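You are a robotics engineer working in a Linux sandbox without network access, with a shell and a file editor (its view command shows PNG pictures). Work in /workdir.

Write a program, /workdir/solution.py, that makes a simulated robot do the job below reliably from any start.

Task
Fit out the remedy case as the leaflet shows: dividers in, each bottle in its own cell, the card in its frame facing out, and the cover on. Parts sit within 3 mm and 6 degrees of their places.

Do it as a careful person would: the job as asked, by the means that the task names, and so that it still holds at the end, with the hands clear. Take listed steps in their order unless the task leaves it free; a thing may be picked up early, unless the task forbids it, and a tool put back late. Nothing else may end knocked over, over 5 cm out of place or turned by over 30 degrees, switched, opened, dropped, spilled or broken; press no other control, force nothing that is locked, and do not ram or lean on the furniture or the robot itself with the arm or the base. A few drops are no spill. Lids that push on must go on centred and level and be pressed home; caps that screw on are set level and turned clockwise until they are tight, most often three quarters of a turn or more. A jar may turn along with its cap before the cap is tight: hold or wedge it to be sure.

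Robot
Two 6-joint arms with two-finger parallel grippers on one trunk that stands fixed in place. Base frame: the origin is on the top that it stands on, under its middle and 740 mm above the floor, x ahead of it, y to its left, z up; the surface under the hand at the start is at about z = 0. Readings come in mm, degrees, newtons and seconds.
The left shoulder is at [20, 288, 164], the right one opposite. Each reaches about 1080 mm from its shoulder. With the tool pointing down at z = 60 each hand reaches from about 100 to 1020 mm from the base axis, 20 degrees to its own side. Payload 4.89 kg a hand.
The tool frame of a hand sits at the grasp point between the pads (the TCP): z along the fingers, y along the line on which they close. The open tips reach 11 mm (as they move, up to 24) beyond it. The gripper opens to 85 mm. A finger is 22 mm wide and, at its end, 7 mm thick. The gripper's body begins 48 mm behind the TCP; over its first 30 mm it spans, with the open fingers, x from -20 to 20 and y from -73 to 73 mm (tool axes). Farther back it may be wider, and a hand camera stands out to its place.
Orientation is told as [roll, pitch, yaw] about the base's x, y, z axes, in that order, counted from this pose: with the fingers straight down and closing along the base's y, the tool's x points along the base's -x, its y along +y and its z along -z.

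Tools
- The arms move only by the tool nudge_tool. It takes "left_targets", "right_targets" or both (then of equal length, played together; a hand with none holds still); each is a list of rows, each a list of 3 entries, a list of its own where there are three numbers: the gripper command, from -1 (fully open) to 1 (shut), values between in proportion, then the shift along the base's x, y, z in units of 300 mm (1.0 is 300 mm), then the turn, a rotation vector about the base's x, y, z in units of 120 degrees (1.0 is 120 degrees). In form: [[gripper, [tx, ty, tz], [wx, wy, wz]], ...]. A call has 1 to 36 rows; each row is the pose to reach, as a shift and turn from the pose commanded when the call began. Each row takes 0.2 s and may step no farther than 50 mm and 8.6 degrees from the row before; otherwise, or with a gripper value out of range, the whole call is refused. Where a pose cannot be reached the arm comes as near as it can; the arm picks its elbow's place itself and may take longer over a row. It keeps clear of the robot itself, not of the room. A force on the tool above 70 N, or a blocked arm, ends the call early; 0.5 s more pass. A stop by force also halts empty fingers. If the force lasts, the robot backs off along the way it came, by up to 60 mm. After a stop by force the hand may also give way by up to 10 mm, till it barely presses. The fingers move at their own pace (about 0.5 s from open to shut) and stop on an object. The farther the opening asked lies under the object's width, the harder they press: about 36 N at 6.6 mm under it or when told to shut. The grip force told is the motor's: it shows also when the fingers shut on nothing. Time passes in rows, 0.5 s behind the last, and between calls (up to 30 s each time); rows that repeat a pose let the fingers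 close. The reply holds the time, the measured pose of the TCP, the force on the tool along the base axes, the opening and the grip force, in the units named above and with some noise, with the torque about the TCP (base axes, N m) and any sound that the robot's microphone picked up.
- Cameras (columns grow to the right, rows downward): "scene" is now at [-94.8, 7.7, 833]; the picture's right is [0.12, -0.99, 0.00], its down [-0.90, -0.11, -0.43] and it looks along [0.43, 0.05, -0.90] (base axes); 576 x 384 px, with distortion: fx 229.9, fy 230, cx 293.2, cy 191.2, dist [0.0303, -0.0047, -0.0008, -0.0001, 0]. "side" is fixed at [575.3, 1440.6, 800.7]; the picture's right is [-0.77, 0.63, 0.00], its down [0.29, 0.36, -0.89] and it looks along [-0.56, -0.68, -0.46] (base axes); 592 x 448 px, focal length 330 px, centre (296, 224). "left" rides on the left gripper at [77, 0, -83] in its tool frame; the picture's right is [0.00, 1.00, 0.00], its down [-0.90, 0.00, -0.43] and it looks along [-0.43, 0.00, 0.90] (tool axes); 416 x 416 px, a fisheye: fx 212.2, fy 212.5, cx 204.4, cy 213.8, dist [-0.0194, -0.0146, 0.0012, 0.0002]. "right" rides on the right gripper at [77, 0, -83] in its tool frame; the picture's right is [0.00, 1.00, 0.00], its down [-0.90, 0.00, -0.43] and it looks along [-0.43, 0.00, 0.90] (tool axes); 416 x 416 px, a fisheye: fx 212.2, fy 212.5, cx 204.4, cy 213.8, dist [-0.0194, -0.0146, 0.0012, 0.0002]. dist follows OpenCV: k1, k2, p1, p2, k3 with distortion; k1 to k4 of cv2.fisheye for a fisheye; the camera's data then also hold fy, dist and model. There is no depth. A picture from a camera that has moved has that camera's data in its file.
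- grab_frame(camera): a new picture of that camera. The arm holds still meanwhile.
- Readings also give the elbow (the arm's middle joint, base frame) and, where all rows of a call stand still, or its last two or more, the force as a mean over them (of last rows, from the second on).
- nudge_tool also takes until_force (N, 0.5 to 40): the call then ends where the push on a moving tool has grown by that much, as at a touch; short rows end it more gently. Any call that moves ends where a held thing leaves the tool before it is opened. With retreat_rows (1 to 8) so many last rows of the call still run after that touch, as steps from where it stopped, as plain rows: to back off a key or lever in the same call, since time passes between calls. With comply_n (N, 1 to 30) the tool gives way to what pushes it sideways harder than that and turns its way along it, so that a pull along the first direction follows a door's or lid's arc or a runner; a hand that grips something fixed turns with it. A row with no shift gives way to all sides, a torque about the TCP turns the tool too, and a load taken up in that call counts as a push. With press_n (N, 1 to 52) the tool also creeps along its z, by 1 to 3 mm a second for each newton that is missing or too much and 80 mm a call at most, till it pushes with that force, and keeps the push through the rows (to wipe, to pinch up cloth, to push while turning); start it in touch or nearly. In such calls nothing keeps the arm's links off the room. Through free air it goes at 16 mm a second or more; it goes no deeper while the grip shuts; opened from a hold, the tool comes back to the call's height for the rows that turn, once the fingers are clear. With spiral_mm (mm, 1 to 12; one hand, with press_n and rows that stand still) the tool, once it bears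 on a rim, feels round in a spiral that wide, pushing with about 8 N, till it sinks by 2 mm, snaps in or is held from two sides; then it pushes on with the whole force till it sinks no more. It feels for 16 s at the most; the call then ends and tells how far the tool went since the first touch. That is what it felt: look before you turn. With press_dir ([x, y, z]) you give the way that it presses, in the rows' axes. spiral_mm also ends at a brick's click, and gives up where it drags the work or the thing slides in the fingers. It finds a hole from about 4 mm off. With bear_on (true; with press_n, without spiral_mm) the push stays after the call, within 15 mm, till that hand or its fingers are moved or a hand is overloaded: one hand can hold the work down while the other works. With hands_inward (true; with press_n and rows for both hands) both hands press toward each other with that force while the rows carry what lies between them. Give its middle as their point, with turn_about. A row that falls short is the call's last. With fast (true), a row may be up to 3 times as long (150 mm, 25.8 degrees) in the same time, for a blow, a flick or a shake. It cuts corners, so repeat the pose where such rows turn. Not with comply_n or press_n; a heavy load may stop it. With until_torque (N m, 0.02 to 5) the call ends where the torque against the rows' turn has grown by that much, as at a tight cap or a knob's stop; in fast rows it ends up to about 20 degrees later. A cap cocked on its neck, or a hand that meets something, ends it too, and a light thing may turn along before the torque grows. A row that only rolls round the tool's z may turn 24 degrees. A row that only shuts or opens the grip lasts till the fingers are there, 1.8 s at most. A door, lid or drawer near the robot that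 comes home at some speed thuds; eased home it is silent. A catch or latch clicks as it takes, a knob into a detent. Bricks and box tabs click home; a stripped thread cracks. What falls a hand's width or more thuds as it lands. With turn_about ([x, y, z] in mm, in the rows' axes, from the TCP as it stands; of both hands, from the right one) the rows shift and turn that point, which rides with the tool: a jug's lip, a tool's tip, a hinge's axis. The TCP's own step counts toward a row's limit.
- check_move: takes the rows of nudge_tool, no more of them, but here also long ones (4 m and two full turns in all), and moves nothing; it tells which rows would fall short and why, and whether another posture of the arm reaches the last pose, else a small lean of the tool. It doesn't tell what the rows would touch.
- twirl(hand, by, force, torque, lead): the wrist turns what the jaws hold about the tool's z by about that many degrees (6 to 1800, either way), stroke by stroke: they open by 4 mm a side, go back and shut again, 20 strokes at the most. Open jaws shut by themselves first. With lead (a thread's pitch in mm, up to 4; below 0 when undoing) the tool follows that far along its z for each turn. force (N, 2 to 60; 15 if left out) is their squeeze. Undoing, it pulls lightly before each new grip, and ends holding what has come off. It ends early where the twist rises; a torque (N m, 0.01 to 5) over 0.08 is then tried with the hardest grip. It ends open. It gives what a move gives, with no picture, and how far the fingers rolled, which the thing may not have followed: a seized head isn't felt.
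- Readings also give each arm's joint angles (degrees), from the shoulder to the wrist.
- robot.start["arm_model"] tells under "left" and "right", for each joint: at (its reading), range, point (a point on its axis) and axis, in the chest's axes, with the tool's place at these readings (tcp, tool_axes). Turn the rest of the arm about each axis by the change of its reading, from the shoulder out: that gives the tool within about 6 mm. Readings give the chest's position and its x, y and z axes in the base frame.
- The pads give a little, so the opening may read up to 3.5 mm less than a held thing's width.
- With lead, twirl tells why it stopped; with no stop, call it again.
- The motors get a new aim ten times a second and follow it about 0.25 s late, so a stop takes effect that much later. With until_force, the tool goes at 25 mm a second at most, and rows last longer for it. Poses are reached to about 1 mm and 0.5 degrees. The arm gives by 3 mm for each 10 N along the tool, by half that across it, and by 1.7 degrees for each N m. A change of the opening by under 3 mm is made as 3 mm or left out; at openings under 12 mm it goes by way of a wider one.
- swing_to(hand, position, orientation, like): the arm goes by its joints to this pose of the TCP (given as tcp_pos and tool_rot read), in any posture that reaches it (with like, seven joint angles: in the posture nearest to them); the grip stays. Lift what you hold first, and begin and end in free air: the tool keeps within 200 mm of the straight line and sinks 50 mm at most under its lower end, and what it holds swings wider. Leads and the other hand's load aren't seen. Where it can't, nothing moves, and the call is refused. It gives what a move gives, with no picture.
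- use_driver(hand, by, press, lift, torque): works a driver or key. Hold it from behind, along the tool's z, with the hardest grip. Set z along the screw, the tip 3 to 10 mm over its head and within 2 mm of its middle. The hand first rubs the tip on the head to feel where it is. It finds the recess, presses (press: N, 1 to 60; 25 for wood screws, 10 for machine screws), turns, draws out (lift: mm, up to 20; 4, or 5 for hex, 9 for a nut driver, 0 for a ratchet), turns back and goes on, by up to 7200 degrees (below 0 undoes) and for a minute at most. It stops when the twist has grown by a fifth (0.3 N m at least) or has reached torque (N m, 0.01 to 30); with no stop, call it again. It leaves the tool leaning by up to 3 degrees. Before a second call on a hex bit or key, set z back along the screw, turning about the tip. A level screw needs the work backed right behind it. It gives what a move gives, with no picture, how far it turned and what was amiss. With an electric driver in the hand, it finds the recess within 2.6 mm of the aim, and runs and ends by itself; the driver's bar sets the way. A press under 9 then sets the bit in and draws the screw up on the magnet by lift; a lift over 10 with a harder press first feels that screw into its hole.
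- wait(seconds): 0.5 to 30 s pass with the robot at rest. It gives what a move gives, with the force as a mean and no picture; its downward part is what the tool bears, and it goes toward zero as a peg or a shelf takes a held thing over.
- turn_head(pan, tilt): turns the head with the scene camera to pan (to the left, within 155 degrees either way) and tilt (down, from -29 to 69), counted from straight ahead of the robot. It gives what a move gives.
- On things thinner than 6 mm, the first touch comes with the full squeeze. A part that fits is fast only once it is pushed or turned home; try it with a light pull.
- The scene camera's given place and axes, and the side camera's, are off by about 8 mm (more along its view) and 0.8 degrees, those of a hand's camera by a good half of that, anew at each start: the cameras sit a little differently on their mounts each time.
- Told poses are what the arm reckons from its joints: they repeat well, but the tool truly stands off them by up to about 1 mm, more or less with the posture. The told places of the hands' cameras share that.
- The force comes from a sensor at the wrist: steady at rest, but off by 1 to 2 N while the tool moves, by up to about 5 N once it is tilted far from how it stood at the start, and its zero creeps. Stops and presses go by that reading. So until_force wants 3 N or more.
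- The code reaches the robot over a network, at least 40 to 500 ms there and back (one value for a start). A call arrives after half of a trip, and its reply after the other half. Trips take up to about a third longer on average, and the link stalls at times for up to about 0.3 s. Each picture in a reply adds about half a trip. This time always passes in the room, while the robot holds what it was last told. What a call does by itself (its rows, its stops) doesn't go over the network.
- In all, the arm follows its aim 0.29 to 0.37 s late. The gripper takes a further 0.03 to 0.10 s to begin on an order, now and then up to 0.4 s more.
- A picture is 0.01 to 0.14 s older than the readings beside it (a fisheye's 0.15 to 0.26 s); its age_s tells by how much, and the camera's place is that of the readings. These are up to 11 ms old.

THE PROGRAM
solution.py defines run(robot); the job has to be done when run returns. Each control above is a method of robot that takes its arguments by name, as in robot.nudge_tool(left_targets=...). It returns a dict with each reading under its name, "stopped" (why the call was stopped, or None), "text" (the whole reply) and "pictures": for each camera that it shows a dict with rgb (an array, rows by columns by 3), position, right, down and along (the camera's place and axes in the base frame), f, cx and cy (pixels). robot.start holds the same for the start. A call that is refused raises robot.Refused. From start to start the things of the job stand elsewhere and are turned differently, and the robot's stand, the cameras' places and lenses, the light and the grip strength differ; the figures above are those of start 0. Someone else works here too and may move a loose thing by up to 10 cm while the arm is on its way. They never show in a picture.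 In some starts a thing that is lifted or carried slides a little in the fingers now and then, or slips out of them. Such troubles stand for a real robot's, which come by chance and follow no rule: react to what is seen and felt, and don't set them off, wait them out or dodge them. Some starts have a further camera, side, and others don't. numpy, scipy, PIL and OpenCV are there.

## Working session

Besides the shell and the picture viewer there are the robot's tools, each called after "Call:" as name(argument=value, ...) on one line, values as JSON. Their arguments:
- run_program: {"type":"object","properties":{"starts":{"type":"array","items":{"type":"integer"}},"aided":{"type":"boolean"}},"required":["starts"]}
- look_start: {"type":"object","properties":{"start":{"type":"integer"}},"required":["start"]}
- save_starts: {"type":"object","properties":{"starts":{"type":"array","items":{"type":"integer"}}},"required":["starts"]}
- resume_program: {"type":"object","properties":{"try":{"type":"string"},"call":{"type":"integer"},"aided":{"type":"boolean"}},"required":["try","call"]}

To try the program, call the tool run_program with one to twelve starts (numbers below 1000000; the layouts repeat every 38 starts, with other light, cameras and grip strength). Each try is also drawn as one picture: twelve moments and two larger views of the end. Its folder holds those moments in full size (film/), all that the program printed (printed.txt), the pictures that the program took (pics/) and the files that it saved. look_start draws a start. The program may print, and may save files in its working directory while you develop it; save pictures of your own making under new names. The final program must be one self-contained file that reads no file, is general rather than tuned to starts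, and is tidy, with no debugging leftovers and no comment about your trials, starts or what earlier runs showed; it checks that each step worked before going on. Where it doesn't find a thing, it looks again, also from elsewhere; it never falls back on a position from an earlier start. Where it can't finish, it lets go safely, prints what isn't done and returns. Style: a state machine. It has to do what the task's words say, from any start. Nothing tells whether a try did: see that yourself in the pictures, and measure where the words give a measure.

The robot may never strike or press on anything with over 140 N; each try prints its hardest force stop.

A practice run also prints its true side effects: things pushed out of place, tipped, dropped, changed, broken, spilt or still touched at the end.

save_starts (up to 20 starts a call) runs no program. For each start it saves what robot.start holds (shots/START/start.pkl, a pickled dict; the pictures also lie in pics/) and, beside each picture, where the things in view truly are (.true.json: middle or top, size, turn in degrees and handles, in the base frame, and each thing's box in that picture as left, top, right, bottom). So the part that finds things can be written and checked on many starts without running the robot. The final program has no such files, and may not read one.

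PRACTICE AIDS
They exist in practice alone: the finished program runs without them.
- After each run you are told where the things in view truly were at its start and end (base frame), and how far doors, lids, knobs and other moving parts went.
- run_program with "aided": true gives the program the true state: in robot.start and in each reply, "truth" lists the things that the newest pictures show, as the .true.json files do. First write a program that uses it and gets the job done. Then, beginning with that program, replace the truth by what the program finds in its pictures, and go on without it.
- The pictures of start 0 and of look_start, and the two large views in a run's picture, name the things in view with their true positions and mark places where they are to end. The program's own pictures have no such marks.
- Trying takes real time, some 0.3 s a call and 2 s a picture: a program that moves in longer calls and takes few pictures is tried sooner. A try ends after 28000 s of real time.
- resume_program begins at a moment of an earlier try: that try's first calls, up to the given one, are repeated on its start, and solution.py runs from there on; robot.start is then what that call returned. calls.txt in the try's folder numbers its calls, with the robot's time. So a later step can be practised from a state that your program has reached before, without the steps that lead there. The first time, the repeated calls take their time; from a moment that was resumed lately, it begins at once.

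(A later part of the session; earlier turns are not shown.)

```bash
cd /workdir && cat src/f_scene.py && sed -n 1,260p src/g_job.py
```

```text
# ---------------------------------------------------------------- what stands where

ROBOT_BODY = [(Lathe([(48, 0, 110)]), frame()), (Solid([(-100, 76, -24, 24, 100, 120)]), frame()),
              (Lathe([(26, 0, 760)]), frame(-5, 0, 100, pitch=-7)),
              (Lathe([(80, 0, 240)]), frame(60, 420)), (Lathe([(80, 0, 240)]), frame(60, -420))]


def level(pose, z):
    return frame(*pose[:2, 3], z, yaw_of(pose))


def covers(pose, place, half_x, half_y):
    """Whether a place lies over the rectangle round a pose."""
    return pose is not None and (abs(apply(inv(pose), place)[:2]) < (half_x, half_y)).all()


def aligned(pose, reference):
    """The pose, or the same after a half turn, whichever is turned more like the reference."""
    return pose if abs(wrap(yaw_of(pose) - yaw_of(reference))) < 90 else pose @ frame(yaw=180)


class Scene:
    """The poses of all things as last seen; None for those whose place isn't known."""

    def __init__(self):
        self.parts = make_parts()
        self.bottles = [part for part in self.parts if part.is_bottle]
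        self.card, self.cover = self.parts[-2:]
        self.case = self.rack = self.leaflet = None

    def placed_parts(self, but=None):
        return [(part.body, part.pose) for part in self.parts if part is not but and part.pose is not None]

    def obstacles(self, but=None):
        things = [(CASE_BODY, self.case), (RACK_BODY, self.rack), (LEAFLET_BODY, self.leaflet)]
        return ROBOT_BODY + [(body, pose) for body, pose in things if pose is not None] + self.placed_parts(but)

    def screened(self, view, hidden):
        """The view, knowing of the things that may stand in front of the hidden parts."""
        things = [(part.body, part.pose) for part in self.parts if part.pose is not None and part not in hidden]
        if self.case is not None and all(part.is_bottle for part in hidden) and hidden:
            things.append((CASE_BLOCK, self.case))
        near = [(body, pose) for body, pose in things + ROBOT_BODY[:3] if norm(pose[:2, 3] - view.origin[:2]) < 330]
        return view.behind(near + [(LEAFLET_BODY, self.leaflet)])

    def is_free(self, place):
        """Whether a loose part could stand there on the table."""
        at_leaflet = self.leaflet is not None and covers(frame(*self.leaflet[:3, 3]) @ frame(200), place, 205, LEAFLET_WIDTH / 2)
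        return (on_work_area(place) and norm(place[:2]) > 55 and not at_leaflet
                and not covers(self.case, place, 104, 82))

    def move_case(self, pose):
        if self.case is not None:
            for part in self.parts:
                if part.fitted:
                    part.pose = pose @ inv(self.case) @ part.pose
        self.case = pose

    def fit_case(self, views, guesses=None, **options):
        """Fits the case to the pictures; without guesses it is looked for all over them."""
        dividers = [part for part in self.parts if part.fitted and part.kind == "divider"]
        model = Solid(case_boxes() + [box for part in dividers for box in moved_boxes(part.boxes, part.home)])
        views = [self.screened(view, dividers) for view in views]
        if guesses is None:
            guesses = [guess if self.case is None else aligned(guess, self.case) for guess in guess_case(views)]
        return best_fit(views, [model], guesses, **options)

    def see_case(self, views):
        """Measures the case, and looks for it if it isn't where it was."""
        fits = [] if self.case is None else [self.fit_case(views, [self.case], searches=(5, 2, 2))]
        if not fits or fits[0].quality < 0.6:
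            fits += [self.fit_case(views, [fit.pose]) for fit in fits] + [self.fit_case(views)]
        fit = max(fits, key=lambda fit: fit.merit)
        if fit.merit > 0.42:
            self.move_case(fit.pose)
        return fit.merit > 0.42

    def see_rack(self, views):
        """Measures the rack by the parts that stand in it, and looks for it if it has been moved."""
        racked = [part for part in self.parts if part.in_rack is not None]
        model = Solid(RACK_BOXES + [box for part in racked for box in moved_boxes(part.boxes, part.in_rack)])
        views = [self.screened(view, racked) for view in views]
        known = [] if self.rack is None else [self.rack]
        fit = best_fit(views, [model], known)
        if fit.quality < 0.55:
            bars = [(part.body.low.min(), part.body.high[:, 0].max(), *[part.in_rack[1, 3]] * 2) for part in racked]
            guesses = [guess for guess in guess_by_bars(views, bars, RACK_Z + DIVIDER_HEIGHT, 6) if self.is_free(guess[:3, 3])]
            if known:
                guesses = [guess for guess in guesses if gap_between(guess, self.rack) < 160
                           and abs(wrap(yaw_of(guess) - yaw_of(self.rack))) < 60]
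            fit = best_fit(views, [model], known + guesses)
        if fit.quality > 0.35:
            self.rack = fit.pose
            for part in racked:
                part.pose = self.rack @ part.in_rack
        return fit.quality > 0.35

    def see_cover(self, views):
        cover = self.cover
        views = [self.screened(view, [cover]) for view in views]
        fits = [find_cover(views, cover, 0, self.is_free)]
        if cover.origin is not None:
            fits.append(find_cover(views, cover, LINER_Z - 3, lambda place: covers(self.case, place, 80, 60)))
        fit = max(fits, key=lambda fit: fit.merit)
        cover.pose = None if fit.quality < 0.3 else fit.pose if cover.pose is None else aligned(fit.pose, cover.pose)
        return cover.pose is not None

    def is_vacant(self, place, part=None):
        """Whether a bottle could stand there, with all other things where they are known to be."""
        others = [other.pose[:2, 3] for other in self.bottles if other.pose is not None and other is not part]
        return (self.is_free(place) and not covers(self.cover.pose, place, 100, 78)
                and all(norm(place[:2] - other) > 28 for other in others))

    def doubt(self, part):
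        """Forgets where a bottle on the table is, so that it is looked for afresh."""
        if part.is_bottle and self.is_free(part.pose[:3, 3]):
            part.pose = None

    def see_bottles(self, views, may_lie=False):
        """Looks for the bottles whose places aren't known."""
        views = [self.screened(view, []) for view in views]
        for colour in COLOURS:
            missing = [part for part in self.bottles if part.colour == colour and part.pose is None]
            if missing:
                found = spot_bottles(views, colour, [part.kind for part in missing], self.is_vacant, may_lie=may_lie)
                for part in missing:
                    part.pose = found.get(part.kind)

    def follow_bottles(self, view, centre):
        """Keeps up with the loose bottles round a pose, should one of them have been moved."""
        for part in self.bottles:
            if part.fitted or part.pose is None or gap_between(part.pose, centre) > 160:
                continue
            if match_bottle(self.screened(view, [part]), part.body, part.pose, 4)[0] < 0.3:
                def allowed(place):
                    return norm(place[:2] - part.pose[:2, 3]) < 130 and self.is_vacant(place, part)

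                found = spot_bottles([view], part.colour, [part.kind], allowed, 7, is_lying(part.pose))
                part.pose = found.get(part.kind, part.pose)

    def see_bottle(self, view, part):
        """Measures a bottle from close by, making sure of its kind."""
        view = self.screened(view, [part])
        matches = {kind: slide_bottle(view, Lathe(profile, part.colour), part.pose) for kind, profile in PROFILES.items()}
        kind = max(matches, key=lambda name: matches[name][0])
        agreement, pose = matches[kind]
        if kind != part.kind or agreement < 0.3:
            part.pose = None
        if agreement >= 0.3:
            owner = next(other for other in self.bottles if other.kind == kind and other.colour == part.colour)
            if not owner.fitted:
                freedom = (0, 3, 3, 3, 0, 0) if is_lying(pose) else (5, 5, 0, 0, 0, 0)
                owner.pose = fit_model([view], owner.looks, pose, freedom, (3, 2)).pose
        return part.pose is not None

    def see_part(self, views, part):
        """Measures a part before it is taken; the first view is from right above it."""
        self.follow_bottles(views[0], part.pose)
        if part.is_bottle:
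            return self.see_bottle(views[0], part)
        if part is self.cover:
            return self.see_cover(views)
        if part.in_rack is not None and not self.see_rack(views):
            return False
        guesses, freedom = [part.pose], (3, 3, 0, 0, 0, 1.5)
        if part.may_lean:
            guesses = [part.pose @ frame(along, roll=lean) for along in (0, -10, 10) for lean in (0, -25, 25)]
            freedom = (3, 2, 2, 8, 0, 1.5)
        fit = best_fit([self.screened(view, [part]) for view in views], part.looks, guesses, freedom)
        part.pose = level(fit.pose, part.pose[2, 3])
        return fit.quality > 0.4

    def offset_in_case(self, views, part):
        """How far a bottle or divider is from its place in the case; infinity if it isn't seen there."""
        views = [self.screened(view, [part]) for view in views]
        pose = home = self.case @ part.home
        if part.is_bottle:
            agreement, pose = max((slide_bottle(view, part.body, home, (5, 2)) for view in views), key=lambda match: match[0])
        fit = fit_model(views, part.looks, pose, (3, 3, 0, 0, 0, 0), (3, 2))
        if (agreement if part.is_bottle else fit.quality) < 0.4:
            part.pose = None
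            return np.inf
        part.pose = fit.pose
        return gap_between(home, fit.pose)


# ---------------------------------------------------------------- the job

TRAVEL_Z = 130.0                # hand and load stay above this on their way
SAG = 40.0                      # how far a part may have slid down and still hang in the fingers
# Where the hand waits beside a part's place so that the camera sees past the part.
LOOKOUTS = {"divider": [(14, 0), (0, 0)], "cover": [(120, 0), (120, 50), (120, -50), (90, 0), (160, 0)]}
FINGER_GAP = {"divider": 17, "card": 14, "cover": 24}
BOTTLE_FINGER_GAP, LEAN_FINGER_GAP = 16, 17
# How far a part may sit off in the fingers, along and about its own axes.
HOLD_FREEDOM = {"divider": (4, 0.3, 0, 0, 0, 0.3), "card": (0.4, 0.3, 0, 0, 0, 0.3), "cover": (3, 3, 0, 0, 0, 2)}
BOTTLE_HOLD_FREEDOM = (4, 0.3, 0, 0, 0, 0)
PITCHES = (0, 10, 17, 24, 31, 38, 45, -10, -20, -30)
# A lying bottle is taken at a slant (yaw, pitch), so that the hand slants the other way to stand it up.
# Where there is no room for that, it is taken from above and laid down elsewhere first.
LYING_GRIPS = ((0, -45), (0, -55), (180, 55), (0, -35), (0, -90), (180, 90), (0, -70))
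LEAST_ROOM, AMPLE_ROOM, STAND_ROOM = 2.5, 10.0, 35.0
SHOULDER_ROOM = 230.0           # how far the hand at work stays from the middle of the idle shoulder
RACK_HOLD, RACK_OPENING, RACK_SHIFT = frame(0, 50, 28), 76, 40.0
MOST_TRIES = 12
MOST_OFFSET = 2.1               # a bottle that is farther from the middle of its cell is set again


class Step(Enum):
    SURVEY = auto()
    CHOOSE = auto()
    APPROACH = auto()
    SEARCH = auto()
    MAKE_ROOM = auto()
    GRASP = auto()
    CARRY = auto()
    INSERT = auto()
    RELEASE = auto()
    CHECK = auto()
    INSPECT = auto()
    SET_ASIDE = auto()
    RECOVER = auto()
    FINISH = auto()
    DONE = auto()


def hold_on(part, yaw, pitch):
    """The pose of a hand that holds a part, in the part's frame."""
    hold = frame(yaw=yaw, pitch=pitch) @ frame(z=tip_depth(part.width) - 7)
    return raised(hold, part.tips_z + 7 * np.cos(np.radians(pitch)) + 11 * abs(np.sin(np.radians(pitch))))


def opening_for(part):
    return round(part.width + FINGER_GAP.get(part.kind, BOTTLE_FINGER_GAP))


def opening_to_take(part):
    return opening_for(part) + LEAN_FINGER_GAP * part.may_lean


def at_least(pose, z):
    return raised(pose, max(z - pose[2, 3], 0))


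def lookouts(part, hand):
    return [shifted(hand, apply(frame(yaw=yaw_of(hand)), [*aside, 0])) for aside in LOOKOUTS.get(part.kind, [(0, 0)])]


def by_rows(stages):
    """The values for each row of a move; each stage gives its number of rows and the values at its end."""
    table = np.array(stages, float)
    marks = np.cumsum(table[:, 0])
    return np.array([np.interp(np.arange(marks[-1] + 1), marks, column) for column in table.T[1:]]).T


class Job:
    def __init__(self, robot):
        self.arms = [Arm(robot, "left"), Arm(robot, "right")]
        self.scene = Scene()
        self.arm = self.arms[0]     # the arm at work
        self.part = None            # the part that is being fitted
        self.hold = None            # the hand's pose in that part's frame
        self.goal = None            # where that part goes, in the case's frame
        self.is_direct = True       # whether it goes there without being stood somewhere else first
        self.holding = self.is_mapped = self.is_inspected = False
        self.surveys = 0

    def run(self):
        step = Step.SURVEY
        while step is not Step.DONE:
            step = getattr(self, step.name.lower())()

    # ------------------------------------------------------------ moving about

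    def other(self, arm):
        return self.arms[arm is self.arms[0]]

    def room(self, arm, pose, opening, but=None):
        """How far a hand at a pose, with its wrist, is from all things but one."""
        obstacles = self.scene.obstacles(but)
        room = clearance(WRIST_BODY, arm.wrist(pose), obstacles, AMPLE_ROOM) if tilt_of(pose) > 25 else AMPLE_ROOM
        return min(room, clearance(hand_body(round(opening)), pose, obstacles, AMPLE_ROOM))

    def is_passable(self, arm, pose, hold=None):
        """Whether an arm clears all things at a pose; with a hold, it has the part in its fingers."""
        part = None if hold is None else self.part
        shoulder = arm.shoulder(pose)
        if part:
            shoulders = [shoulder] + [self.other(arm).shoulder(self.other(arm).aim)] * self.holding
            obstacles = (self.scene.obstacles(part) + [(SHOULDER_SPACE, each) for each in shoulders]
                         + [(BASE_SPACE, frame(*each.base)) for each in self.arms])
            if clearance(part.body, pose @ inv(hold), obstacles, AMPLE_ROOM) < LEAST_ROOM:
                return False
        return (arm.posture(pose)[0] > LEAST_REACH - 4
                and self.room(arm, pose, part.width if part else arm.width, part) >= LEAST_ROOM
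                and clearance(SHOULDER_BODY, shoulder, self.scene.placed_parts(part), AMPLE_ROOM) > 0)

    def ways(self, arm, start, end, hold=None, bulges=(0, 60, -60, 130)):
        for bulge in bulges:
            way = arm.arc(start, end, bulge)
            if all(self.is_passable(arm, pose, hold) for pose in way):
                yield way
            if len(way) == 1:
                break

    def lead(self, arm, goal, beyond=()):
        """Leads a hand over everything to a pose, if it can go on from there to the poses beyond."""
        hold = self.hold if self.holding and arm is self.arm else None
        height = TRAVEL_Z + (24 if hold is None else hold[2, 3])
        is_near = gap_between(arm.aim, goal) < 12 and norm(turn_between(arm.aim, goal)) < 8
        start, end = (arm.aim, goal) if is_near else (at_least(arm.aim, height), at_least(goal, height))
        for way in self.ways(arm, start, end, hold):
            keys = [start, *thinned(way, 16), goal]
            if arm.can_follow([*keys, *beyond]):
                return arm.follow([start, *way, goal])
            meets_other_arm = arm.meets_other_arm
            if beyond and arm.can_follow(keys):
                arm.meets_other_arm = meets_other_arm
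                break
        return False

    def park(self, arm, places=(), enough=np.inf):
        """Lifts an arm out of the way, with its shoulder turned far enough from the places. True if it moved."""
        def distance(pose):
            middle = apply(arm.shoulder(pose), SHOULDER_MIDDLE)
            return min([enough] + [norm((middle - place)[:2]) for place in places])

        headings = [max(arm.side * arm.posture(arm.aim)[1], 0)] + [0, 45, 94, 130, 165] * self.is_mapped
        for pose in sorted(map(arm.parked, headings), key=distance, reverse=True):
            if gap_between(arm.aim, pose) < 15:
                return False
            if self.lead(arm, pose):
                return True
        return False

    def travel(self, arm, goal, beyond=()):
        """Leads a hand to a pose with the other arm out of its way."""
        poses = [goal, *beyond] + [arm.aim] * self.holding
        places = [apply(pose, [0, 0, z]) for pose in poses for z in (0, WRIST_HEIGHT)]
        if self.holding:
            self.part.pose = arm.aim @ inv(self.hold)
        self.park(self.other(arm), places, SHOULDER_ROOM)
        self.arm, arm.meets_other_arm = arm, False
        return self.lead(arm, goal, beyond) or (
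            (arm.meets_other_arm or self.holding) and self.park(self.other(arm), places) and self.lead(arm, goal, beyond))

    def snaps_from(self, arm, poses):
        return (arm.snap() for pose in poses if arm.reaches(pose) and self.travel(arm, pose))

    # ------------------------------------------------------------ getting to know the table

    def overview(self, arm, attempt):
        """Pictures of an arm's half of the table; each attempt takes them from other places."""
        near, far = (330, 110) if arm.side > 0 else (-280, -80)
        shift = (-50, 0, 50)[attempt % 3]
        return self.snaps_from(arm, [frame(330, near + shift, 330, pitch=10), frame(470, near + shift, 300),
                                     frame(470, far + shift, 300), frame(330, far + shift, 330, pitch=10)])

    def calibrate(self, arm):
        """Learns how a camera sits on its hand from three sides of the case."""
        centre = self.scene.case[:2, 3]
        heading = arm.posture(frame(*centre))[1]
        poses = [frame(*centre, z, heading + turn) @ frame(60)
                 for turn, z in ((-100, 155), (0, 230), (100, 155), (50, 170), (-50, 170))]
        shots = list(itertools.islice(self.snaps_from(arm, poses), 3))
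        if len(shots) < 2:
            return False
        views = [arm.view(shot) for shot in shots]
        fit = fit_model(views, [Solid(case_boxes())], self.scene.case, ON_TABLE, (10, 6, 3, 2, 2), (5, 5, 5, 1, 1, 1))
        if fit.quality < 0.8:
            self.scene.case = self.scene.fit_case(views).pose
            return False
        arm.mount = arm.mount @ fit.mount
        sides = [fit.pose, fit.pose @ frame(yaw=180)]
        self.scene.case = self.scene.fit_case([arm.view(shot) for shot in shots], sides, searches=(2,)).pose
        return True

    def survey(self):
        scene, shots = self.scene, []
        self.surveys += 1
        for arm in self.arms:
            own = list(self.overview(arm, self.surveys))
            arm.table_colour = np.median([picture["rgb"][40:220, 90:326] for picture, *_ in own], (0, 1, 2))
            shots += [(arm, shot) for shot in own]
        views = [arm.view(shot) for arm, shot in shots]
        scene.leaflet = find_leaflet(views)
        scene.case = scene.fit_case(views).pose
        if not all(any(self.calibrate(arm) for _ in range(3)) for arm in self.arms[::-1]):
            return Step.SURVEY if self.surveys < 3 else Step.FINISH
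        views = [arm.view(shot) for arm, shot in shots]
        scene.see_cover(views)
        scene.see_rack(views)
        scene.see_bottles(views)
        self.is_mapped = True
        return Step.CHOOSE

    def search(self):
        """Looks over the whole table again."""
        scene = self.scene
        views = [arm.view(shot) for arm in self.arms for shot in self.overview(arm, self.part.tries + 1)]
        scene.see_case(views)
        if self.part.is_bottle:
            scene.see_bottles(views, may_lie=True)
            self.part.delays += self.part.pose is None and self.part.tries > 2
        elif self.part is scene.cover:
            scene.see_cover(views)
        elif self.part.in_rack is not None:
            scene.see_rack(views)
        return Step.CHOOSE

    # ------------------------------------------------------------ taking a part

    def choose(self):
        """Takes the parts in their order; a bottle that is hemmed in or hidden waits until the others are gone."""
        waiting = [part for part in self.scene.parts if not part.fitted]
        if not waiting:
            return Step.FINISH
        bottles = itertools.takewhile(lambda part: part.is_bottle, waiting)
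        self.part = min(bottles, key=lambda part: part.delays, default=waiting[0])
        if self.part is self.scene.card and not self.is_inspected:
            return Step.INSPECT
        self.part.tries += 1
        if self.part.tries > MOST_TRIES:
            return Step.FINISH
        return Step.SEARCH if self.part.pose is None else Step.APPROACH

    def last_pose(self, goal, hold):
        """The hand's pose as it lets the part go; the card has to sink the last bit by itself."""
        hand = self.scene.case @ goal @ hold
        return raised(hand, max(LINER_Z + 3 - tips_z(hand), 0)) if self.part is self.scene.card else hand

    def goals(self, arm, hold):
        """The part's possible poses in the case's frame, the best for this arm and hold first."""
        part, rated = self.part, []
        for yaw in part.home_yaws:
            goal = part.home @ frame(yaw=yaw)
            hand = self.last_pose(goal, hold)
            if arm.reaches(hand, slack=3 * self.holding):
                room = self.room(arm, hand, opening_for(part) - 4, part)
                if room >= (0.3 if self.holding else 1.8):
                    rated.append((norm(turn_between(arm.aim, hand)) / 200 + abs(arm.posture(hand)[2]) / 100 - room, goal))
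        return [goal for _, goal in sorted(rated, key=lambda entry: entry[0])]

    def stands(self, arm, hold):
        """Poses on free and handy spots of the table at which the arm can stand a bottle, or else lay it."""
        part, obstacles = self.part, self.scene.obstacles(self.part)
```

```bash
cd /workdir && sed -n 260,700p src/g_job.py
```

```text
        part, obstacles = self.part, self.scene.obstacles(self.part)
        rest, holds = frame(), [hold]
        if tilt_of(hold) > 60:
            rest = frame(z=part.body.radii[0], pitch=90) @ frame(z=-45)
            holds.append(hold_on(part, *LYING_GRIPS[0]))

        def is_clear(pose):
            return clearance(part.body, pose, obstacles, STAND_ROOM) >= STAND_ROOM

        def is_handy(hand):
            return arm.reaches(hand) and self.room(arm, hand, opening_for(part), part) >= AMPLE_ROOM

        places = grid_points(range(200, 440, 40), range(-280, 300, 40), (0,))
        for place in sorted(places, key=lambda place: norm(place - (340, arm.side * 200, 0))):
            if is_clear(frame(*place)):
                poses = sorted((frame(*place, yaw) @ rest for yaw in ANY_YAW),
                               key=lambda pose: abs(arm.posture(pose @ hold)[2]))
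                yield from itertools.islice((pose for pose in poses[:12:2]
                                             if is_clear(pose) and all(is_handy(pose @ each) for each in holds)), 1)

    def endings(self, arm, hold):
        """The best two poses at which the hand can let the part go."""
        if self.is_direct:
            return [self.last_pose(goal, hold) for goal in self.goals(arm, hold)[:2]]
        return [pose @ hold for pose in itertools.islice(self.stands(arm, hold), 2)]

    def grips(self, arm):
        """The holds by which an arm can take the part and bring it on, the best first.

        Each comes with its cost and the hand's poses on the way.
        """
        part, queue = self.part, []
        options = LYING_GRIPS if is_lying(part.pose) else itertools.product(part.grip_yaws, (0,) if part is self.scene.cover else PITCHES)
        for index, (yaw, pitch) in enumerate(options):
            hold = hold_on(part, yaw, pitch)
            radius, _, twist = arm.posture(part.pose @ hold)
            if arm.reaches(part.pose @ hold):
                slant = index if is_lying(part.pose) else max(pitch / 8, -pitch / 4)
                cost = abs(twist) / 60 + slant + 3 * (arm is not self.arm) + max(radius - 700, 0) / 30
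                heapq.heappush(queue, (cost, index, False, hold))
        while queue:
            cost, index, has_room, hold = heapq.heappop(queue)
            hand = part.pose @ hold
            if not has_room:
                room = self.room(arm, hand, opening_to_take(part), part)
                if room >= LEAST_ROOM:
                    heapq.heappush(queue, (cost + AMPLE_ROOM - room, index, True, hold))
                continue
            for last in self.endings(arm, hold):
                start, end = (at_least(pose, TRAVEL_Z + hold[2, 3]) for pose in (hand, last))
                can_look = any(self.is_passable(arm, pose, hold) for pose in lookouts(part, end))
                if way := can_look and next(self.ways(arm, start, end, hold, (60, 0, 130)), None):
                    yield cost, hold, [hand, start, *thinned(way), last]
                    if part.is_bottle:
                        break

    def reach_part(self, is_direct):
        """Brings a hand over the part. The arms take turns at trying a number of holds."""
        self.is_direct = is_direct
        options = {arm: self.grips(arm) for arm in self.arms}
        for count in (1, 6, 12, 25, 25):
            batches = [(list(itertools.islice(options[arm], count)), arm) for arm in self.arms]
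            for batch, arm in sorted((entry for entry in batches if entry[0]), key=lambda entry: entry[0][0][0]):
                for _, self.hold, poses in batch:
                    if self.travel(arm, at_least(poses[0], TRAVEL_Z + 30), poses):
                        return True
        return False

    def approach(self):
        part, expected = self.part, self.part.pose
        if not (not is_lying(expected) and self.reach_part(True) or part.is_bottle and self.reach_part(False)):
            part.delays += 1
            if part.delays > 1:
                self.scene.doubt(part)
            return Step.MAKE_ROOM if part is self.scene.card and part.in_rack is not None and part.delays == 2 else Step.SEARCH
        arm, hold = self.arm, self.hold
        arm.set_opening(opening_to_take(part))
        views = [arm.look()]
        if part is self.scene.card or part.may_lean:
            views += map(arm.view, self.snaps_from(arm, [arm.aim @ frame(y=side * 55) for side in (1, -1)]))
        if not self.scene.see_part(views, part):
            return Step.SEARCH
        if gap_between(expected, part.pose) > 10 or is_lying(expected) != is_lying(part.pose):
            return Step.CHOOSE
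        if part.is_bottle and not is_lying(part.pose):
            part.pose, self.hold = frame(*part.pose[:3, 3], yaw_of(expected @ hold)), frame(yaw=-yaw_of(hold)) @ hold
        return Step.GRASP if self.room(arm, part.pose @ self.hold, arm.opening, part) >= LEAST_ROOM - 1 else Step.CHOOSE

    def make_room(self):
        """Slides the rack a little way out from an arm's base, where no hand can get at the card."""
        scene = self.scene
        outward = unit(min((scene.card.pose[:2, 3] - arm.base for arm in self.arms), key=norm))
        others = [thing for thing in scene.obstacles(scene.card) if thing[0] is not RACK_BODY]
        for turn, arm, yaw in itertools.product((0, 35, -35), self.arms, (90, -90)):
            racks = [scene.rack, shifted(scene.rack, apply(frame(yaw=turn), [*outward * RACK_SHIFT, 0]))]
            start, end = hands = [rack @ RACK_HOLD @ frame(yaw=yaw) for rack in racks]
            rooms = [clearance(RACK_BODY, racks[1], others)] + [clearance(hand_body(RACK_OPENING), hand, others) for hand in hands]
            if min(rooms) >= LEAST_ROOM and arm.reaches(start) and self.travel(arm, at_least(start, TRAVEL_Z + 30), hands):
                arm.set_opening(RACK_OPENING)
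                if arm.follow([raised(start, 25)]) and arm.follow([start], 5, until_force=6):
                    arm.set_opening(0)
                    if abs(arm.width - RAILS_WIDTH) < 4:
                        arm.follow([end], 5, until_force=15)
                    arm.set_opening(RACK_OPENING)
                self.rise()
                break
        return Step.SEARCH

    def rise(self):
        self.arm.follow([at_least(self.arm.aim, TRAVEL_Z + 30)])

    def is_held(self):
        return self.arm.width > min(self.part.width / 3, 3)

    def is_gripped(self):
        """Whether the fingers are as far apart as the part is wide where they should hold it."""
        return abs(self.arm.width - self.part.width + 0.5) < (1.0 if self.part.width < 6 else 4)

    def grasp(self):
        arm, part = self.arm, self.part
        hand = part.pose @ self.hold
        above = raised(hand, apply(part.pose, part.body.edges[0])[:, 2].max() + 8 - tips_z(hand))
        if arm.follow([raised(hand, arm.aim[2, 3] - hand[2, 3]), above], 25, 0) and arm.follow([hand], 5, until_force=6):
            arm.set_opening(0)
            if self.is_gripped():
                self.holding, part.origin = True, part.pose
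                self.hold = inv(part.pose) @ shifted(hand, [0, 0, arm.pose[2, 3] - hand[2, 3]])
                self.see_hold(arm.look(), may_have_slid=False)
                return Step.CARRY if self.is_direct else Step.SET_ASIDE
            arm.set_opening(opening_to_take(part))
        self.rise()
        if part.tries > 1:
            self.scene.doubt(part)
        return Step.CHOOSE

    def lift(self, extra=0):
        self.arm.follow([at_least(self.arm.aim, TRAVEL_Z + self.hold[2, 3] + extra)], step=15)

    # ------------------------------------------------------------ putting it in

    def see_hold(self, view, may_have_slid=True):
        """Measures how the part sits in the fingers, given how deep it sits."""
        part, hand = self.part, self.arm.pose
        freedom = HOLD_FREEDOM.get(part.kind, BOTTLE_HOLD_FREEDOM)
        fit = max((fit_model([view], part.looks, hand @ inv(self.hold), freedom, searches)
                   for searches in [(3, 2)] + [(18, 9, 4, 2)] * may_have_slid), key=lambda fit: fit.quality)
        if fit.quality > 0.3:
            self.hold = inv(fit.pose) @ hand
        part.pose = hand @ inv(self.hold)
        return fit.quality > 0.3

    def hand_at(self, z, along=0.0, across=0.0, **turns):
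        """The hand's pose that has the part over its place, with the middle of its foot at height z."""
        return self.scene.case @ self.goal @ frame(along, across, z - self.goal[2, 3], **turns) @ self.hold

    def foot_z(self):
        return (self.arm.pose @ inv(self.hold))[2, 3]

    def hover(self):
        """Brings the part over its place in the case."""
        for self.goal in self.goals(self.arm, self.hold):
            hand = self.hand_at(TRAVEL_Z)
            for lookout in lookouts(self.part, hand):
                if self.is_gripped() and self.travel(self.arm, lookout, [hand, self.last_pose(self.goal, self.hold)]):
                    return self.is_gripped()
        return False

    def carry(self):
        arm, scene = self.arm, self.scene
        self.lift()
        for _ in range(4):
            case = scene.case
            if not self.hover():
                break
            self.part.pose = arm.pose @ inv(self.hold)
            if not scene.see_case([arm.look()]):
                break
            if gap_between(case, scene.case) < 4:
                return Step.INSERT
        return Step.SET_ASIDE if self.is_held() else Step.RECOVER

    def insert(self):
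        part = self.part
        seated = getattr(self, "seat_bottle" if part.is_bottle else "seat_" + part.kind)()
        if not self.is_held():
            return Step.RECOVER
        if seated:
            return Step.RELEASE
        part.tries += 1
        return Step.CARRY if part.kind in ("divider", "card") and part.tries <= MOST_TRIES else Step.SET_ASIDE

    def set_down(self, place, force):
        """Lowers the part from above to a pose until it meets something; gives how high above it that was."""
        hand = place @ self.hold
        self.arm.follow([raised(hand, self.arm.aim[2, 3] - hand[2, 3])])
        heights = np.r_[np.arange(self.arm.aim[2, 3] - hand[2, 3], 6, -5), np.arange(6, -6, -1.2)]
        self.arm.follow([raised(hand, height) for height in heights], until_force=force)
        return self.arm.pose[2, 3] - hand[2, 3]

    def seat_bottle(self):
        return -4.5 < self.set_down(self.scene.case @ self.goal, 3.5) < 22

    def rest_on_rim(self, rim_z, offsets, force):
        """Sets a flat part down on the case's rim beside its place, to learn how deep it sits in the fingers.

        A firm push also sets it level. Then the part and the case are measured again.
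        """
        arm = self.arm
        for across in sorted(offsets, key=abs):
            above = self.hand_at(LINER_Z + 14, across=across)
            if self.is_passable(arm, above, self.hold) and arm.can_follow([above, raised(above, -20)]):
                break
        else:
            return False
        arm.follow([raised(above, 25), above])
        arm.follow([self.hand_at(rim_z - 12, across=across)], 1.5, until_force=force)
        if abs(self.foot_z() - rim_z) > 10 or not self.is_held():
            return False
        self.hold = inv(level(arm.pose @ inv(self.hold), rim_z)) @ arm.pose
        arm.follow([self.hand_at(LINER_Z + 5, across=across), self.hand_at(LINER_Z + 5)], 20, 2)
        view = arm.look()
        return self.see_hold(view) and self.scene.see_case([view])

    def feel_for(self, top_z, depth, shifts, force):
        """Tries the part at shifts (along, across) from its place until it goes below the rim at top_z."""
        for shift in shifts:
            self.arm.follow([at_least(self.arm.aim, self.hand_at(top_z + 3)[2, 3]), self.hand_at(top_z + 3, *shift)])
            self.arm.follow([self.hand_at(top_z - depth - 2, *shift)], 1, until_force=force)
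            if self.foot_z() < top_z - depth or not self.is_held():
                self.hold = frame(*shift) @ self.hold
                return True
        return False

    def seat_card(self):
        shifts = sorted(grid_points(np.arange(-5, 6) * 1.2, np.arange(-3, 4) * 0.55, (0,))[:, :2].tolist(),
                        key=lambda shift: np.hypot(shift[0] / 2.5, shift[1]))
        if not (self.rest_on_rim(WALL_Z, [-71 - FRAME_Y], 3) and self.feel_for(FRAME_TOP_Z, 3, shifts[:25 * self.part.tries], 3)):
            return False
        last = self.last_pose(self.goal, self.hold)
        self.arm.follow([last], 1.5, until_force=7)
        return self.arm.pose[2, 3] < last[2, 3] + 3

    def sway_down(self, stages, side, sway, force):
        """Eases a flat part down between its guides, swaying across so that it drops into them.

        Each stage gives its rows, the heights of the part's two ends and its shift toward the first end,
        which lies on the given side.
        """
        length = np.ptp(self.part.body.edges[0][:, 0])
        poses = [self.hand_at((first + second) / 2, side * along, sway * np.sin(row * np.pi / 4),
                              pitch=side * np.degrees((second - first) / length))
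                 for row, (first, second, along) in enumerate(by_rows(stages))]
        self.arm.follow(poses[:1])
        return self.arm.follow(poses[1:], settle=2, until_force=force)

    def seat_divider(self):
        """Dips one end below the wall's top and pushes it against the wall, so that the other end clears."""
        rims = apply(inv(self.goal), [(87.8, 65.8, 0), (-87.8, -65.8, 0)])[:, 1]
        if not self.rest_on_rim(LINER_Z, rims, 14):
            return False
        free = self.arm.force[2]
        side, stroke = 1 if self.part.tries % 2 else -1, 1 if self.part.tries < 3 else 2
        stages = [(0, 50, 55, -1.5), (12, 46, 51, -1.5), (12, 42, 45.5, -1.5), (12, 36.5, 43, -1.5),
                  (4, 36, 43, 1.8), (16, 35, 35, 2.6)]
        if not self.sway_down(np.multiply(stages, (1, 1, 1, stroke)), side, 1.5, 8) or self.arm.force[2] - free > 1.4:
            return False
        self.scene.move_case(self.scene.case @ self.goal @ frame(side * (2.6 * stroke - 0.5)) @ inv(self.goal))
        for _ in range(3):
            z = self.foot_z()
            self.sway_down([(0, z + 1, z + 1, 0), (24, FLOOR_Z - 6, FLOOR_Z - 6, 0)], side, 0.6, 14)
            if self.foot_z() < FLOOR_Z + 2:
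                return True
        return False

    def seat_cover(self):
        """Hooks one corner of the cover over the liner, draws it tight and lets the other corners down."""
        arm = self.arm
        arm.follow([self.hand_at(TRAVEL_Z - 5)])
        arm.follow([self.hand_at(LINER_Z + 14)], 5, until_force=5)
        arm.follow([self.hand_at(LINER_Z + 12, yaw=2.5), self.hand_at(LINER_Z - 12, yaw=2.5)], 1.5, until_force=18)
        if abs(self.foot_z() - LINER_Z) > 10 or not self.is_held():
            return False
        self.hold = inv(level(arm.pose @ inv(self.hold), LINER_Z)) @ arm.pose
        self.see_hold(arm.look())
        for side in (1, -1, 1, -1):
            stages = [(0, 57, 6, 2.5, 0), (8, 49, 6, 2.5, 0), (8, 49, 6, -2, 0.8), (24, 42.5, 0, -2, 1.2), (4, 42, 0, -1, 0)]
            poses = [self.hand_at(z, side * shift, side * shift, yaw=sway * np.sin(row * np.pi / 4),
                                  pitch=side * np.degrees(dip / 180), roll=-side * np.degrees(dip / 136))
                     for row, (z, dip, shift, sway) in enumerate(by_rows(stages))]
            arm.follow([at_least(arm.aim, poses[0][2, 3]), poses[0]])
            arm.follow(poses[1:], until_force=15)
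            arm.follow([raised(arm.aim, WALL_Z - 9 - self.foot_z())], 1, until_force=20)
            if self.foot_z() < WALL_Z + 1.5 or not self.is_held():
                return True
        return False

    def let_go(self):
        arm, part = self.arm, self.part
        arm.set_opening(opening_for(part) - 4)
        self.holding = False
        arm.follow([raised(arm.aim, 8), raised(arm.aim, 24), at_least(raised(arm.aim, 34), TRAVEL_Z + 30)])

    def release(self):
        part = self.part
        part.pose, part.in_rack = self.scene.case @ self.goal, None
        self.is_inspected &= not part.is_bottle
        self.let_go()
        return Step.CHECK

    def set_aside(self):
        """Stands the part where it was taken from, or a bottle on a free spot; failing that, where it is."""
        arm, part = self.arm, self.part
        self.lift(SAG)
        places = itertools.chain([part.origin] * self.is_direct, self.stands(arm, self.hold) if part.is_bottle else [])
        for place in itertools.islice(places, 12):
            hand = place @ self.hold
            if not self.is_held() or self.travel(arm, at_least(hand, arm.aim[2, 3]), [hand]):
                break
        else:
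            place = raised(arm.pose @ inv(self.hold), part.origin[2, 3] - self.foot_z())
        if not self.is_held():
            return Step.RECOVER
        self.set_down(place, 4)
        part.pose = place
        self.let_go()
        return Step.SEARCH if self.is_direct else Step.CHOOSE

    def recover(self):
        """The part has slipped out of the fingers."""
        self.holding, self.part.pose = False, None
        self.arm.set_opening(opening_for(self.part))
        self.rise()
        return Step.CHOOSE

    # ------------------------------------------------------------ checking

    def press_top(self, z, force):
        """Comes down on the part with shut fingers, no lower than z; gives the height that the tips reached."""
        arm = self.arm
        start = arm.aim
        arm.set_opening(0)
        arm.follow([raised(start, min(z + 18 - tips_z(start), 0))])
        arm.follow([raised(start, z - tips_z(start))], 1.5, until_force=force)
        reached = tips_z(arm.pose)
        arm.follow([raised(start, 10)])
        return reached

    def is_card_home(self):
        card, top = self.part, FRAME_FLOOR_Z + CARD_HEIGHT
        if self.press_top(top + 1.8, 5) > top + 3:
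            return False
        poses = [level(card.pose, TRAVEL_Z + 30) @ frame(0, -out, 0, 90 + turn)
                 for out in (30, 70, 0) for turn in (0, 40, -40, 80, -80)]
        band = apply(card.home, grid_points(range(-20, 21, 4), (-1,), (35, 37, 39)))
        for arm in sorted(self.arms, key=lambda arm: arm is not self.arm):
            for view in map(arm.view, self.snaps_from(arm, poses)):
                self.scene.see_case([view])
                greenness, share = view.mean_over("is green", apply(self.scene.case, band))
                if share > 0.5:
                    card.pose = self.scene.case @ card.home @ frame(yaw=0 if greenness > 0.15 else 180)
                    return greenness > 0.15
        return True

    def is_cover_home(self):
        top = WALL_Z + KNOB_TOP
        return abs(self.press_top(top - 8, 25) - top) < 2

    def check(self):
        part, scene = self.part, self.scene
        if part is scene.cover:
            part.fitted = self.is_cover_home()
        elif part is scene.card:
            part.fitted = self.is_card_home()
        else:
            view = self.arm.look()
            part.fitted = scene.see_case([view]) and scene.offset_in_case([view], part) < 4
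        return Step.CHOOSE

    def inspect(self):
        """Measures all bottles from two sides, and takes up again those that are off."""
        arm, scene = self.arm, self.scene
        heading = arm.posture(scene.case)[1]
        poses = [frame(*scene.case[:2, 3], 190, heading + turn) @ frame(60) for turn in (90, -90, 0, 140, -140)]
        views = [arm.view(shot) for shot in itertools.islice(self.snaps_from(arm, poses), 2)]
        if views and scene.see_case(views):
            for part in scene.bottles:
                part.fitted = scene.offset_in_case(views, part) < (MOST_OFFSET if part.tries < 3 else 3)
        self.is_inspected = True
        return Step.CHOOSE

    def finish(self):
        for arm in self.arms:
            self.park(arm)
        missing = [part.name for part in self.scene.parts if not part.fitted]
        print("Not done: " + ", ".join(missing) if missing else "The case is fitted out.")
        return Step.DONE


def run(robot):
    Job(robot).run()
```

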